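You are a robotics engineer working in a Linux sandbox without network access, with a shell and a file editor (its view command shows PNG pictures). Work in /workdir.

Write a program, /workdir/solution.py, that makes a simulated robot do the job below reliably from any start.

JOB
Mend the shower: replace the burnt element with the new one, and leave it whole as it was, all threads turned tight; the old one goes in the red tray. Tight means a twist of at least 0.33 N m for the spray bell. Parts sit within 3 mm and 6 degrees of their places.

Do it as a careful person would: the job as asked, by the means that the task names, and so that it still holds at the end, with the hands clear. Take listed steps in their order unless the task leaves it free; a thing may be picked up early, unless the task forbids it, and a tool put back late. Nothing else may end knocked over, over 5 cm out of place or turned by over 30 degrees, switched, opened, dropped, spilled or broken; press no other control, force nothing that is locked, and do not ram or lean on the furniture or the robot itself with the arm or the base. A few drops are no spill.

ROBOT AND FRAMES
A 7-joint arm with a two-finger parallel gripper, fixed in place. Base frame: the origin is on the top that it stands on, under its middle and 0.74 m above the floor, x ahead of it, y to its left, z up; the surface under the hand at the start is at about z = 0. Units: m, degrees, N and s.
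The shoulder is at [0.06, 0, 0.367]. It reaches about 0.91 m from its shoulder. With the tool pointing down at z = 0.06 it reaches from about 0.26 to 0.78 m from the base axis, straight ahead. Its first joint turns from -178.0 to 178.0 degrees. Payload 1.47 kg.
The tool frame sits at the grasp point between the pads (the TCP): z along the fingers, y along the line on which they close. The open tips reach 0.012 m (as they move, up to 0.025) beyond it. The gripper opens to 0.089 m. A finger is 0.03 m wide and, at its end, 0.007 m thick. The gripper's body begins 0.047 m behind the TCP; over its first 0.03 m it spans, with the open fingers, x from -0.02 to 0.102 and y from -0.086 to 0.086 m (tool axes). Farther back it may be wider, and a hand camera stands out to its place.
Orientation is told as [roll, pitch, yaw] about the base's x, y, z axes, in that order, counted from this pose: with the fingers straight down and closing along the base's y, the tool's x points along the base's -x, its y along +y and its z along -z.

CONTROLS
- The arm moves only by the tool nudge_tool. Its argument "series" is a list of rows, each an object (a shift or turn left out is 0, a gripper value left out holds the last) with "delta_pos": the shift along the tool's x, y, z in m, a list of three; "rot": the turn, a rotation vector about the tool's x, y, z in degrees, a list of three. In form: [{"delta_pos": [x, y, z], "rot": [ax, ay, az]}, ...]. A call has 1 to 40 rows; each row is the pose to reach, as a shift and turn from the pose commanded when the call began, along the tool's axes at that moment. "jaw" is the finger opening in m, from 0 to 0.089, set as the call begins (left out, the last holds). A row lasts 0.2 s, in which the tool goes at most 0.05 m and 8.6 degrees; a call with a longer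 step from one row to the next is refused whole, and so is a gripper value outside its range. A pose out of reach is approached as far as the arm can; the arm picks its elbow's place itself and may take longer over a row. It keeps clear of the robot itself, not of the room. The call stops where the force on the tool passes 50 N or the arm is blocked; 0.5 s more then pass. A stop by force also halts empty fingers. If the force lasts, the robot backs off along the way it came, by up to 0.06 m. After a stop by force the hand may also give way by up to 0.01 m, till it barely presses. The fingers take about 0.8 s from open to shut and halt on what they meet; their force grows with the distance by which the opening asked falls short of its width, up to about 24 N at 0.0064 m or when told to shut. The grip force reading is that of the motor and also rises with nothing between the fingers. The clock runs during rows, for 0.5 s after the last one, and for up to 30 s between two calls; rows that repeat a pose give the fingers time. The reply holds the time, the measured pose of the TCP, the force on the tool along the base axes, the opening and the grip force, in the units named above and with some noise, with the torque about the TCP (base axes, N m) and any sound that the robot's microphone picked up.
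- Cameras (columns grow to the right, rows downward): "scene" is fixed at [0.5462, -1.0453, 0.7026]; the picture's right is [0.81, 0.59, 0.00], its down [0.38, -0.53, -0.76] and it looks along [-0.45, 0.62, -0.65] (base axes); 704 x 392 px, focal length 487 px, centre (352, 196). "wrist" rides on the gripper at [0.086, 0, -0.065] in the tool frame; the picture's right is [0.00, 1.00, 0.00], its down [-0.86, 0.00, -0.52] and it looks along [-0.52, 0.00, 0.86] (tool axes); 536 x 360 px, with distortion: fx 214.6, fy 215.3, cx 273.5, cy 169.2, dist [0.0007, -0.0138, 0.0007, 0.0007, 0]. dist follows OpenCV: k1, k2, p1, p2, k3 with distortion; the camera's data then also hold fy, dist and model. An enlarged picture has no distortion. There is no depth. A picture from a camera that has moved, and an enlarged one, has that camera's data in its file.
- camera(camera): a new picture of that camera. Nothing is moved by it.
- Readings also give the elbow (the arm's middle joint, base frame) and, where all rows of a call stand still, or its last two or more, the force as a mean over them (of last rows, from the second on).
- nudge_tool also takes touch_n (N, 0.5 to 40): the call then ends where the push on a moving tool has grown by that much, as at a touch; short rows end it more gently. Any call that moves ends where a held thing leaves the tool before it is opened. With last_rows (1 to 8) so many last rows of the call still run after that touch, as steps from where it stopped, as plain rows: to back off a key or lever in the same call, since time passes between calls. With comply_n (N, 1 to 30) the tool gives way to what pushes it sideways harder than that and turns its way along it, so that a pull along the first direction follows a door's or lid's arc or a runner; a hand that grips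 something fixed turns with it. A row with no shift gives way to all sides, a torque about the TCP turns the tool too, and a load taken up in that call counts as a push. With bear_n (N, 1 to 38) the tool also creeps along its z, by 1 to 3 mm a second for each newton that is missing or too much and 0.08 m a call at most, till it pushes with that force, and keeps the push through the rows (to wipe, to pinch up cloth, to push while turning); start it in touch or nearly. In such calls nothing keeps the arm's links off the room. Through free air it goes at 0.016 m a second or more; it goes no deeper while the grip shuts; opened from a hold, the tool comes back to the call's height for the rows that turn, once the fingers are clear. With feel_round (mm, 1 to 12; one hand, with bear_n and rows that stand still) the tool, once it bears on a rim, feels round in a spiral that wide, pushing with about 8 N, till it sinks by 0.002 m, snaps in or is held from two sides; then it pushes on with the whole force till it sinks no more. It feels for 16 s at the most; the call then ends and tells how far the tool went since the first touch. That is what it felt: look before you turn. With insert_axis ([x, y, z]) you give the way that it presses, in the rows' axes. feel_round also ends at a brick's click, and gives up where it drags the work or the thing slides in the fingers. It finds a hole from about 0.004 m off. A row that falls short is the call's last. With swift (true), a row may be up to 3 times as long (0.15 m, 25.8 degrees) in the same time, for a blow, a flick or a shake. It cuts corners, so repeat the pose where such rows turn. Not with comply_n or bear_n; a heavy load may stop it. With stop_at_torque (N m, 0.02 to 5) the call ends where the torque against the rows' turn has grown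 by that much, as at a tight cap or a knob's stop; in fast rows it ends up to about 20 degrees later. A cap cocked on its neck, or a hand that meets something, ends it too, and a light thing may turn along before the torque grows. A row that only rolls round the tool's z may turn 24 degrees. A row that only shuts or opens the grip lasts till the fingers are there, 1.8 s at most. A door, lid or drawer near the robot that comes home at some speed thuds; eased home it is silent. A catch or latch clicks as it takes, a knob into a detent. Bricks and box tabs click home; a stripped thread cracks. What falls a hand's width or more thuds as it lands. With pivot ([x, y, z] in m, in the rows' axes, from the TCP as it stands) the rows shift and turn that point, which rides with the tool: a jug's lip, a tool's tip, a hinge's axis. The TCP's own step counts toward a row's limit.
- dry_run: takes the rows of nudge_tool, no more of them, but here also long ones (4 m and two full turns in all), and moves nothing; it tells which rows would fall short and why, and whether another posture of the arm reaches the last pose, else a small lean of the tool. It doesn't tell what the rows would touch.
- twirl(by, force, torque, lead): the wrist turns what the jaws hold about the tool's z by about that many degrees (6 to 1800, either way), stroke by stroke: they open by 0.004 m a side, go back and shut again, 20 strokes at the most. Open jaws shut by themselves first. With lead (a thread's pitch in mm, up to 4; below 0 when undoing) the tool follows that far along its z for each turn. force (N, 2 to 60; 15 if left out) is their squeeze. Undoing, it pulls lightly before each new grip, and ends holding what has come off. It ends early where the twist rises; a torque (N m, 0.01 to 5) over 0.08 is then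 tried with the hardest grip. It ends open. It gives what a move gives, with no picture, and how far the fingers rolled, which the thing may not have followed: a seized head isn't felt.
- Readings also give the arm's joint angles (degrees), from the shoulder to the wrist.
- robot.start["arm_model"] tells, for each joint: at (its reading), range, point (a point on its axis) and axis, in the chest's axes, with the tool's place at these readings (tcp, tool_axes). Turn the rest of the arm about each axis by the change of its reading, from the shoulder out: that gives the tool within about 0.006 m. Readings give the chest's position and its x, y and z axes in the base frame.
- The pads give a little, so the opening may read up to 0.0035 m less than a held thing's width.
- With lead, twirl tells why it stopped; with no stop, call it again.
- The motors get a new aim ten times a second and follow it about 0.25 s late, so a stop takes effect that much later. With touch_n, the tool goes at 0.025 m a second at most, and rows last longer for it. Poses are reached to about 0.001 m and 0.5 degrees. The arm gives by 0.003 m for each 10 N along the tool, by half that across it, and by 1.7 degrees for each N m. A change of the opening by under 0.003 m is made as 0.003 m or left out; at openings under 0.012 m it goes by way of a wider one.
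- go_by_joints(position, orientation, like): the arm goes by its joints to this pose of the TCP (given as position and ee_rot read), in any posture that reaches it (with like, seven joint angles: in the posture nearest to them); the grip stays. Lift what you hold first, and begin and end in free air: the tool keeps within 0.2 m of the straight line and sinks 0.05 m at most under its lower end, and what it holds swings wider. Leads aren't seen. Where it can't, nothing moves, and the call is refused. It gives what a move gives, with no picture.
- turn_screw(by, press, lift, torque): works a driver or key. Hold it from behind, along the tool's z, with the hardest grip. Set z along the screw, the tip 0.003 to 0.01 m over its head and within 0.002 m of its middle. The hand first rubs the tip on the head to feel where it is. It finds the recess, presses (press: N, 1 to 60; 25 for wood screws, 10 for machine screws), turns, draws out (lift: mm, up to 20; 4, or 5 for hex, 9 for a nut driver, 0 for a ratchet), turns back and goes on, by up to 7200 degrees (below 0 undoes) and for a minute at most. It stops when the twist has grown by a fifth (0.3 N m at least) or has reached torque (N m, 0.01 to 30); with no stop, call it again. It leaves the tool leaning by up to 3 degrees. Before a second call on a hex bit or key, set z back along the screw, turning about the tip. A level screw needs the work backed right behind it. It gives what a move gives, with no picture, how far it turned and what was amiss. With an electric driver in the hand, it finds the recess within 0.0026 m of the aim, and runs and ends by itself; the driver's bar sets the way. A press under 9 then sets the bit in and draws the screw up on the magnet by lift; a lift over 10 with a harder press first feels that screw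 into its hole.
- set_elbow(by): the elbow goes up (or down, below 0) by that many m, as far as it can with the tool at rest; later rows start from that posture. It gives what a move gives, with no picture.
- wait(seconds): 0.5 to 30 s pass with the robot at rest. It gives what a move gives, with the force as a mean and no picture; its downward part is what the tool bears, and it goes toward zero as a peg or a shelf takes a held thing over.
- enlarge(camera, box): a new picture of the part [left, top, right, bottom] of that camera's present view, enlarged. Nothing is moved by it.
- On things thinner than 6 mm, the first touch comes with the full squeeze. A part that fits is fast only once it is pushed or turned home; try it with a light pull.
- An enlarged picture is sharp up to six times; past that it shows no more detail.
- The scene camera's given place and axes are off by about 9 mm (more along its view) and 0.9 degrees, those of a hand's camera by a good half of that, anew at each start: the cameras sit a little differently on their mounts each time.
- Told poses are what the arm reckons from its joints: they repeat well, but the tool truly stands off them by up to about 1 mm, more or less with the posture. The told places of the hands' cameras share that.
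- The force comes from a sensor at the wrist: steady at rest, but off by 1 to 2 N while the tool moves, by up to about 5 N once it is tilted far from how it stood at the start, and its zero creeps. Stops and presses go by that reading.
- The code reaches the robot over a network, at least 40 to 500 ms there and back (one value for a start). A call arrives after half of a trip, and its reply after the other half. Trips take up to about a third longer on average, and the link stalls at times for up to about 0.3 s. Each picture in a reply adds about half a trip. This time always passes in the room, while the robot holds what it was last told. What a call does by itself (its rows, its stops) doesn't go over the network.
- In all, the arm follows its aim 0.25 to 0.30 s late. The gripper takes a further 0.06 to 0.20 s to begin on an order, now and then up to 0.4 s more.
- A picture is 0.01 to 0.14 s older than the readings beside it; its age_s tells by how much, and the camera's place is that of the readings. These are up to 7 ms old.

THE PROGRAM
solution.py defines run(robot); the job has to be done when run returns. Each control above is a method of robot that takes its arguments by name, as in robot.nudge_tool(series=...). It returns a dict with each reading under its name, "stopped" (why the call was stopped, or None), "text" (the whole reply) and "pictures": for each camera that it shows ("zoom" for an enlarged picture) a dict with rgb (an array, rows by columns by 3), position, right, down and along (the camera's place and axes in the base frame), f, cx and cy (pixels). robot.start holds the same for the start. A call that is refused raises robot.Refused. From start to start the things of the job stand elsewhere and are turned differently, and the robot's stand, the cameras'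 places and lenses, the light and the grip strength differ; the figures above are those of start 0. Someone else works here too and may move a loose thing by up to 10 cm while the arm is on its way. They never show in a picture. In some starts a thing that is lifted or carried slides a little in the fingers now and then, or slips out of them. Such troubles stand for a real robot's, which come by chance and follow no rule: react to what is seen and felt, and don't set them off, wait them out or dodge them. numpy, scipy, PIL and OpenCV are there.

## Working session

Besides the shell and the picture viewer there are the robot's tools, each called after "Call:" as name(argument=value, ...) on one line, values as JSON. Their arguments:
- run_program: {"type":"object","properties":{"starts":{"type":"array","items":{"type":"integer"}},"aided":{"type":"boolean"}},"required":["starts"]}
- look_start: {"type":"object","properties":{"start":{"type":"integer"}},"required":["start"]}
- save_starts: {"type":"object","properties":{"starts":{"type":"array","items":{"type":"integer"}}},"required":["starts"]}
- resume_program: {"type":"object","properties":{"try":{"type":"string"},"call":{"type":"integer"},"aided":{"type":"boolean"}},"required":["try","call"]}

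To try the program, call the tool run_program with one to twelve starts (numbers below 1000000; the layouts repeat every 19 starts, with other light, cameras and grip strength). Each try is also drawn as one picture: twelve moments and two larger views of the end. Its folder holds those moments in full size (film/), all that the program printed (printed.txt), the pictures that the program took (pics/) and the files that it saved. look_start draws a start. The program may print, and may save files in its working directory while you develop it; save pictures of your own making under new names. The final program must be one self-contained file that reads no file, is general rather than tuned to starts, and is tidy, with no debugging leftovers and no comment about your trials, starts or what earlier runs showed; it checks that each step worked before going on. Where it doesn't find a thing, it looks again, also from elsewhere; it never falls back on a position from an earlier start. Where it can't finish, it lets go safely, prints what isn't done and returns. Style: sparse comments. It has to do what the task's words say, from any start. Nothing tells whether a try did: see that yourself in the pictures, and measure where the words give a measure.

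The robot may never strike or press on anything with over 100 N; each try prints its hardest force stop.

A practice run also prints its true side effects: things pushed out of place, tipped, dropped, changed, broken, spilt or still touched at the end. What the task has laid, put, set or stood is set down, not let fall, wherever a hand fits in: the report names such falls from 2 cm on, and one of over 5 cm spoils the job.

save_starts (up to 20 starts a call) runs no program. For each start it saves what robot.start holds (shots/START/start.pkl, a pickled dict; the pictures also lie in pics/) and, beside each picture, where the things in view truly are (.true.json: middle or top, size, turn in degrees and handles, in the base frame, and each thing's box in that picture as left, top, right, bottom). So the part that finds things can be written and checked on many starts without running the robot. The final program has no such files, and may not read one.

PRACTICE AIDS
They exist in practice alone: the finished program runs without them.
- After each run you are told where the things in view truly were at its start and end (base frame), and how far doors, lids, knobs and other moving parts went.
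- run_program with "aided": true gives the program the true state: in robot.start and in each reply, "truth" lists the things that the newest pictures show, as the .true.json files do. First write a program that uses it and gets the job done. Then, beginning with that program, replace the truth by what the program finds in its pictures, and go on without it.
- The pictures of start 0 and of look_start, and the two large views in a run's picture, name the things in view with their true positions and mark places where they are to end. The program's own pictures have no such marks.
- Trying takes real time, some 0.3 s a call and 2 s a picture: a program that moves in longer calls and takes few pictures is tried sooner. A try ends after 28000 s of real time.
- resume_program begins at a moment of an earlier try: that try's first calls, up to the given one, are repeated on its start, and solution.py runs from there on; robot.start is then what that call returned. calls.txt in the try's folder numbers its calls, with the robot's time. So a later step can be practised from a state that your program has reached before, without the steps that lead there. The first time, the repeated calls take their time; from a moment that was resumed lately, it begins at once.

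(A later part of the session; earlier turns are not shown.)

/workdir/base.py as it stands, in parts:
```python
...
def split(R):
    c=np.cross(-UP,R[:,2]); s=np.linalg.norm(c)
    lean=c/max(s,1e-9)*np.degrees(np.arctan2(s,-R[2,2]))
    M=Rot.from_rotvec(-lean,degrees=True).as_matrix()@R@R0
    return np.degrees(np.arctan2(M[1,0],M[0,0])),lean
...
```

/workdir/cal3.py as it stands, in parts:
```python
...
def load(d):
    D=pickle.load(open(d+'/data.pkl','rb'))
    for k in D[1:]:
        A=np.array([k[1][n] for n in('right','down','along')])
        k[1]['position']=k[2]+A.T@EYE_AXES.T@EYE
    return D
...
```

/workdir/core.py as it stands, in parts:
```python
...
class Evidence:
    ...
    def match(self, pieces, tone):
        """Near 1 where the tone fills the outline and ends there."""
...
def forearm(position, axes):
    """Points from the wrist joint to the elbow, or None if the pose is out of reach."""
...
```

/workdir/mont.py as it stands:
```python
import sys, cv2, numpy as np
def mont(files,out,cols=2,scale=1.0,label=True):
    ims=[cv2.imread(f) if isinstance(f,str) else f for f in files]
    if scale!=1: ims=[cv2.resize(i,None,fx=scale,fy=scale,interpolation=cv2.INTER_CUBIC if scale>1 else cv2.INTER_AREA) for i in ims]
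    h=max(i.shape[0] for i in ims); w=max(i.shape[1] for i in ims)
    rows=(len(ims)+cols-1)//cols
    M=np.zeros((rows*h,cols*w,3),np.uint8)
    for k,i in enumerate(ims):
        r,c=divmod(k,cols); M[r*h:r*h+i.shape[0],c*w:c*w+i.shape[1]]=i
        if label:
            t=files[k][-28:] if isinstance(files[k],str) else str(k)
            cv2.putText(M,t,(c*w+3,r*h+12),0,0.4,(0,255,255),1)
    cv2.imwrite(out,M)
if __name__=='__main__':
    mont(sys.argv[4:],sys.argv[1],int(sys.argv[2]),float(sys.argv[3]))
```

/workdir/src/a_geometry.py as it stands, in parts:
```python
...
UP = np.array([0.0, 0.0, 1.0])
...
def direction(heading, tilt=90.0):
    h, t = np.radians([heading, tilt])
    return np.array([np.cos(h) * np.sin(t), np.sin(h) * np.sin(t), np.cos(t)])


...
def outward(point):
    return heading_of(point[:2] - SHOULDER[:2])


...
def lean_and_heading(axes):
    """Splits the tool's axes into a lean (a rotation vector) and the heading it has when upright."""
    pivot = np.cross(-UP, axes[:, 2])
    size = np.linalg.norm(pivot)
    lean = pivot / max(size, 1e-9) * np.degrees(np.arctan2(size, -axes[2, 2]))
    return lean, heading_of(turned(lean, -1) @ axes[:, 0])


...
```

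```bash
cd /workdir && python3 - <<'E'
from dv import *
import re,pickle
d=pickle.load(open(glob.glob('shots/0/start.pkl')[0],'rb'))
for j in d['arm_model']['joints'] if 'joints' in d['arm_model'] else d['arm_model']: print(j)
R=[]
for f in glob.glob('runs/014_*/log.txt'):
    for l in open(f):
        m=re.match(r"\d+ [\d.]+ nud .*?\[([-\d., e]+)\] \[([-\d., e]+)\] F .* q \[(.*?)\]",l)
        if m:
            p,r,q=[np.array(x.split(','),float) for x in m.groups()]
            ax=Rotation.from_euler('xyz',r,degrees=True).as_matrix()@np.diag([-1.,1,-1])
            L=forearm(p,ax)
            if L is None: continue
            fa=L[0]-L[-1]; fa/=np.linalg.norm(fa)
            side=np.cross(UP,direction(outward(L[0])))
            bend=np.degrees(np.arctan2(np.cross(fa,ax[:,2])@side, fa@ax[:,2]))
            R.append([bend,np.degrees(np.arccos(fa@ax[:,2])),q[4],q[5],np.linalg.norm(lean_and_heading(ax)[0]),int(f.split('start')[1].split('/')[0])])
R=np.array(R); ok=(R[:,5]!=10)
print(np.percentile(R[ok,0],[0,1,5,50,100]),np.percentile(R[ok,3],[0,1,5,50,100]),np.percentile(np.abs(R[ok,2]),[50,95,100]))
print(R[ok][np.argsort(R[ok,0])[:12]].round())
print(R[~ok][np.argsort(R[~ok,0])[:8]].round())
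print(np.percentile((R[:,3]-R[:,1])[ok],[0,5,50,95,100]))
E
grep -h "stop_at_torque" runs/014_start0/log.txt | cut -c1-330 | tail -2; grep -c "nud 2[12] " runs/014_start*/log.txt | head -3; for f in runs/014_start*/log.txt; do awk '/>> unscrew/,/>> lift_out/' $f | grep -c "holds_fast$"; done | tr '\n' ' '
```

```text
at
range
point
axis
slides
tcp
tool_axes
[  6.6937  14.2974  32.1217  49.4138 103.5364] [ 9. 17. 25. 38. 88.] [ 11.  55. 105.]
[[  7.  54. 105.  78.  55.   5.]
 [  7.  54. 105.  78.  55.   5.]
 [  8.  54.  88.  53.  55.   8.]
 [  8.  55. 101.  73.  55.   4.]
 [  8.  54.  88.  53.  55.   8.]
 [  8.  55. 101.  73.  55.   4.]
 [  9.  55. 100.  72.  55.  11.]
 [ 10.  55. 100.  72.  55.  11.]
 [ 10.  55.  74.  37.  55.  11.]
 [ 10.  55.  74.  37.  55.  11.]
 [ 10.  55.  13.  12.  55.   6.]
 [ 10.  55.  13.  12.  55.   6.]]
[[ -7.  14. -60. -25.  30.  10.]
 [ -7.  14. -60. -25.  30.  10.]
 [ -5.  14. -63. -24.  30.  10.]
 [ -5.  14. -65. -22.  30.  10.]
 [ -4.  14. -65. -22.  30.  10.]
 [ -4.  14. -34. -16.  30.  10.]
 [ -4.  14. -26. -16.  30.  10.]
 [ -3.  13. -68. -21.  30.  10.]]
[-42.6662 -13.6168 -12.6268   0.7897  24.0817]
208 381.2 nud 25 {'stop_at_torque': 0.15} [0.2189, -0.4879, 0.1573] [0.2, -0.1, -31.8] F [-0.7, 2.5, 5.0] T 0.05 o 0.0529 q [-14, 44, -64, 114, 50, 55, 106] 
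214 397.2 nud 25 {'stop_at_torque': 0.15} [0.2188, -0.4875, 0.1557] [0.1, -0.1, 31.1] F [-0.2, 0.0, 0.7] T -0.2 o 0.0525 q [-21, 36, -54, 115, 39, 48, 49] S 20: the torque grew by the amount asked
runs/014_start0/log.txt:7
runs/014_start1/log.txt:4
runs/014_start10/log.txt:5
5 5 5 5 5 0 5 5 5 5 5 5 
```

```bash
cd /workdir && for s in 0 7; do awk '/>> bell_on/,0' runs/014_start$s/log.txt | awk '/stop_at_torque/{n++} n>=3' | sed -e 's/, / /g' | cut -c1-100,130-200 | grep -v ">>"; done; for s in 0 4 6 7 8 9; do grep "<< touch_top\|<< lower_onto" runs/014_start$s/log.txt | awk '{printf "%s:%s ",substr($2,1,1),$3}'; grep -c snap runs/014_start$s/log.txt; done;  awk '/>> press_home/,/>> cover_on/' runs/014_start7/log.txt | cut -c1-120,150-220
```

```text
208 381.2 nud 25 {'stop_at_torque': 0.15} [0.2189 -0.4879 0.1573] [0.2 -0.1 -31.8] F [-0.7 2.5 5.0]  114 50 55 106] 
209 382.7 nud 1 {'jaw': 0.068} [0.2189 -0.4878 0.1573] [0.2 -0.1 -31.8] F [-0.3 -0.09 0.06] T -0.02  55 106] 
210 386.2 nud 14  [0.2185 -0.488 0.1554] [0.0 -0.2 -101.8] F [-0.3 -0.2 -0.4] T -0.02 o 0.0677 q [-5
211 387.4 nud 3  [0.2188 -0.4882 0.1573] [0.0 -0.2 -111.8] F [-0.4 -0.2 -0.2] T -0.03 o 0.0677 q [-5
212 389.3 nud 1 {'jaw': 0.0} [0.2183 -0.488 0.1573] [0.0 -0.2 -111.8] F [-0.71 0.0 0.11] T -0.03 o 0-146] 
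213 390.3 nud 2  [0.2183 -0.488 0.1573] [0.0 -0.2 -111.8] F [-0.6 0.5 2.4] T -0.04 o 0.0525 q [-57 2
214 397.2 nud 25 {'stop_at_torque': 0.15} [0.2188 -0.4875 0.1557] [0.1 -0.1 31.1] F [-0.2 0.0 0.7] T115 39 48 49] S 20: the torque grew by the amount asked
215 398.9 nud 1 {'jaw': 0.068} [0.2187 -0.4875 0.1557] [0.1 -0.1 31.3] F [-0.33 -0.06 0.14] T -0.03  48 49] 
216 401.1 nud 8  [0.2186 -0.4875 0.1556] [-0.1 -0.3 178.4] F [-0.5 -0.2 -0.2] T -0.02 o 0.0677 q [-4
217 402.4 nud 3  [0.2184 -0.4878 0.1556] [0.1 -0.1 168.4] F [-0.6 -0.1 0.0] T -0.02 o 0.0677 q [-43 
218 404.3 nud 1 {'jaw': 0.0} [0.2183 -0.4875 0.1556] [0.1 -0.1 168.4] F [-0.52 0.05 0.05] T -0.02 o 1 -73] 
219 405.3 nud 2  [0.2183 -0.4875 0.1555] [0.1 -0.1 166.8] F [-0.8 0.2 0.1] T 0.18 o 0.0529 q [-42 25
220 406.4 nud 2  [0.2183 -0.4875 0.1555] [0.1 -0.1 164.7] F [-0.6 -0.1 0.1] T 0.22 o 0.0529 q [-42 2
221 407.5 nud 2  [0.2183 -0.4875 0.1555] [0.1 -0.1 162.7] F [-0.4 0.0 0.1] T 0.27 o 0.0529 q [-42 25
222 408.5 nud 2  [0.2183 -0.4875 0.1555] [0.1 -0.1 161.1] F [-0.8 -0.2 0.0] T 0.32 o 0.0529 q [-42 2
223 409.6 nud 2  [0.2183 -0.4875 0.1555] [0.1 -0.1 159.0] F [-0.6 -0.1 0.1] T 0.36 o 0.0529 q [-41 2
224 410.7 nud 2  [0.2183 -0.4875 0.1555] [0.1 -0.1 157.1] F [-1.0 0.1 -0.1] T 0.4 o 0.0529 q [-41 26
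225 411.7 nud 2  [0.2183 -0.4875 0.1555] [0.1 -0.1 155.1] F [-1.2 -0.3 -0.1] T 0.46 o 0.0529 q [-41 
226 413.0 nud 1 {'jaw': 0.0709} [0.2183 -0.4875 0.1554] [0.1 -0.1 154.1] F [-0.54 -0.1 -0.05] T -0.020 41 -60] 
227 414.5 nud 4  [0.2185 -0.4879 0.1853] [0.1 -0.1 154.1] F [-0.5 0.3 -0.2] T -0.02 o 0.0703 q [-39 
228 416.5 nud 7  [0.2182 -0.4878 0.1876] [0.1 -0.1 108.2] F [-0.3 0.1 -0.3] T -0.03 o 0.0703 q [-32 
229 418.2 nud 1 {'jaw': 0.0} [0.2183 -0.4878 0.1875] [0.1 -0.1 108.3] F [-0.36 0.06 -0.06] T -0.03 o-15] 
230 420.3 nud 7 {'touch_n': 3.0} [0.2181 -0.4879 0.1725] [0.1 -0.1 108.3] F [-0.4 0.1 0.7] T -0.03 o-17] S 7: touch; the commanded pose now lies on the row's line as far a
<< touch_top 0.0001
231 421.6 nud 3  [0.2186 -0.487 0.1925] [0.1 -0.1 108.3] F [-0.2 0.1 -0.1] T -0.03 o 0.0 q [-32 24 -
<< attempt True
232 423.2 nud 5  [0.2185 -0.4867 0.3304] [0.1 0.3 107.8] F [-0.4 -0.1 -0.3] T -0.03 o 0.0 q [-27 11 
231 409.8 nud 25 {'stop_at_torque': 0.15} [0.2897 -0.4879 0.1575] [-0.2 -0.1 -24.4] F [-0.7 2.5 5.0]9 110 37 49 115] 
232 411.4 nud 1 {'jaw': 0.068} [0.2897 -0.4879 0.1575] [-0.2 -0.1 -24.5] F [-0.09 -0.1 0.37] T 0.0 o49 115] 
233 414.8 nud 14  [0.2905 -0.4882 0.156] [0.0 -0.2 -94.3] F [-0.2 -0.2 0.2] T 0.0 o 0.0675 q [-68 26
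234 415.9 nud 3  [0.2902 -0.4877 0.158] [-0.1 -0.1 -104.3] F [-0.3 -0.3 0.1] T 0.0 o 0.0675 q [-66 2
235 417.7 nud 1 {'jaw': 0.0} [0.2901 -0.4878 0.1582] [-0.1 -0.1 -104.3] F [-0.61 0.43 1.57] T 0.01 o -139] 
236 418.6 nud 2  [0.2901 -0.4878 0.1582] [-0.1 -0.1 -104.3] F [-1.1 1.9 4.5] T 0.01 o 0.0528 q [-66 
237 424.9 nud 25 {'stop_at_torque': 0.15} [0.2899 -0.4877 0.1564] [-0.1 -0.1 34.9] F [0.1 -0.1 1.2] 8 110 27 46 61] S 21: the torque grew by the amount asked
238 426.1 nud 1 {'jaw': 0.068} [0.2899 -0.4877 0.1564] [-0.1 -0.1 35.4] F [-0.13 -0.15 0.41] T 0.0 o46 61] 
239 428.3 nud 8  [0.2897 -0.488 0.1561] [-0.1 0.1 -174.1] F [-0.3 -0.1 0.1] T 0.0 o 0.0675 q [-55 26
240 429.5 nud 3  [0.29 -0.4877 0.156] [-0.1 0.1 175.9] F [-0.3 -0.1 0.3] T 0.0 o 0.0675 q [-53 26 -1
241 431.2 nud 1 {'jaw': 0.0} [0.29 -0.4877 0.1561] [-0.1 0.1 175.9] F [-0.2 -0.05 0.42] T 0.01 o 0.06] 
242 432.2 nud 2  [0.29 -0.4877 0.1561] [-0.1 0.1 174.4] F [-0.4 -0.2 0.3] T 0.32 o 0.0522 q [-53 26 
243 433.1 nud 2  [0.29 -0.4877 0.1561] [-0.1 0.1 172.5] F [-0.4 -0.4 0.3] T 0.36 o 0.0522 q [-52 27 
244 434.1 nud 2  [0.29 -0.4877 0.1561] [-0.1 0.1 170.5] F [-0.5 -0.3 0.4] T 0.4 o 0.0522 q [-52 27 -
245 435.1 nud 2  [0.29 -0.4877 0.156] [-0.1 0.1 168.5] F [-0.4 -0.4 0.3] T 0.44 o 0.0522 q [-52 27 -
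246 436.1 nud 2  [0.29 -0.4877 0.156] [-0.1 0.1 166.7] F [-0.5 -0.4 0.2] T 0.49 o 0.0522 q [-51 27 -
247 437.3 nud 1 {'jaw': 0.0702} [0.29 -0.4877 0.156] [-0.1 0.1 165.7] F [-0.26 -0.16 0.19] T 0.0 o 07] 
248 438.7 nud 4  [0.2896 -0.4878 0.1867] [0.0 0.2 165.7] F [-0.2 0.0 0.1] T 0.0 o 0.07 q [-51 23 -14
249 440.9 nud 8  [0.2907 -0.4879 0.1876] [0.0 0.0 115.9] F [-0.1 -0.3 0.4] T 0.0 o 0.07 q [-43 24 -2
250 442.5 nud 1 {'jaw': 0.0} [0.2908 -0.4879 0.1877] [0.0 0.0 115.9] F [-0.12 -0.24 0.18] T 0.0 o 0. 
251 444.5 nud 7 {'touch_n': 3.0} [0.2897 -0.488 0.1727] [0.0 0.0 115.9] F [-0.2 0.3 1.1] T 0.01 o 0.] S 7: touch; the commanded pose now lies on the row's line as far alon
<< touch_top 0.0003
252 445.7 nud 3  [0.2902 -0.4877 0.1927] [0.0 0.0 115.9] F [0.0 -0.1 0.2] T 0.0 o 0.0 q [-43 24 -23 
<< attempt True
253 447.3 nud 5  [0.2904 -0.4871 0.3303] [0.0 0.1 115.3] F [-0.1 0.1 0.2] T 0.0 o 0.0 q [-41 14 -26 
t:-0.0003 t:-0.0003 t:-0.0003 l:0.0013 t:0.0011 l:-0.0000 t:-0.0003 l:0.0093 t:0.0001 1
t:0.0004 t:0.0000 t:0.0004 l:0.0131 t:0.0014 l:-0.0002 t:0.0000 l:0.0187 t:0.0006 1
t:0.0005 t:-0.0001 t:0.0005 l:0.0013 t:0.0014 l:-0.0001 t:-0.0001 l:0.0108 t:0.0005 1
t:0.0002 t:-0.0002 t:0.0000 l:0.0015 t:0.0013 l:-0.0001 t:-0.0001 l:0.0093 t:0.0003 1
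t:0.0002 t:-0.0004 t:0.0001 l:0.0014 t:0.0013 l:0.0060 t:-0.0001 l:0.0096 t:0.0003 1
t:-0.0001 t:-0.0007 t:-0.0003 l:0.0097 t:0.0008 l:0.0000 t:-0.0005 l:0.0098 t:0.0001 1
>> press_home
170 298.7 nud 3  [0.29, -0.4878, 0.1357] [-0.1, 0.1, 133.6] F [-0.64, 1.25, 4.29] T 0.01 o 0.0 q [-47, 30, -18, 111, 14,
171 299.9 nud 3  [0.2902, -0.4878, 0.1356] [-0.1, 0.1, 133.6] F [-1.33, 1.81, 7.61] T 0.01 o 0.0 q [-47, 30, -18, 111, 1
172 301.1 nud 3  [0.2899, -0.4879, 0.1355] [-0.1, 0.1, 133.6] F [-1.24, 2.91, 11.05] T 0.0 o 0.0 q [-47, 30, -18, 111, 1
173 302.2 nud 3  [0.2899, -0.4879, 0.1355] [-0.1, 0.2, 133.5] F [-1.71, 3.27, 14.05] T 0.0 o 0.0 q [-47, 30, -18, 111, 1
174 303.4 nud 3  [0.2902, -0.4875, 0.1344] [-0.1, 0.2, 133.5] F [-2.15, 4.73, 17.05] T -0.01 o 0.0 q [-47, 30, -18, 112,
175 304.4 nud 2  [0.2896, -0.4858, 0.1344] [-0.1, 0.2, 133.6] F [0.3, -1.6, 2.7] T 0.02 o 0.0 q [-47, 29, -18, 112, 14, 
176 305.6 nud 3  [0.2896, -0.4851, 0.1545] [-0.1, 0.1, 133.6] F [-0.1, -0.1, 0.3] T 0.0 o 0.0 q [-46, 27, -19, 112, 13, 
<< attempt True
>> attempt .
>> cover_on
```

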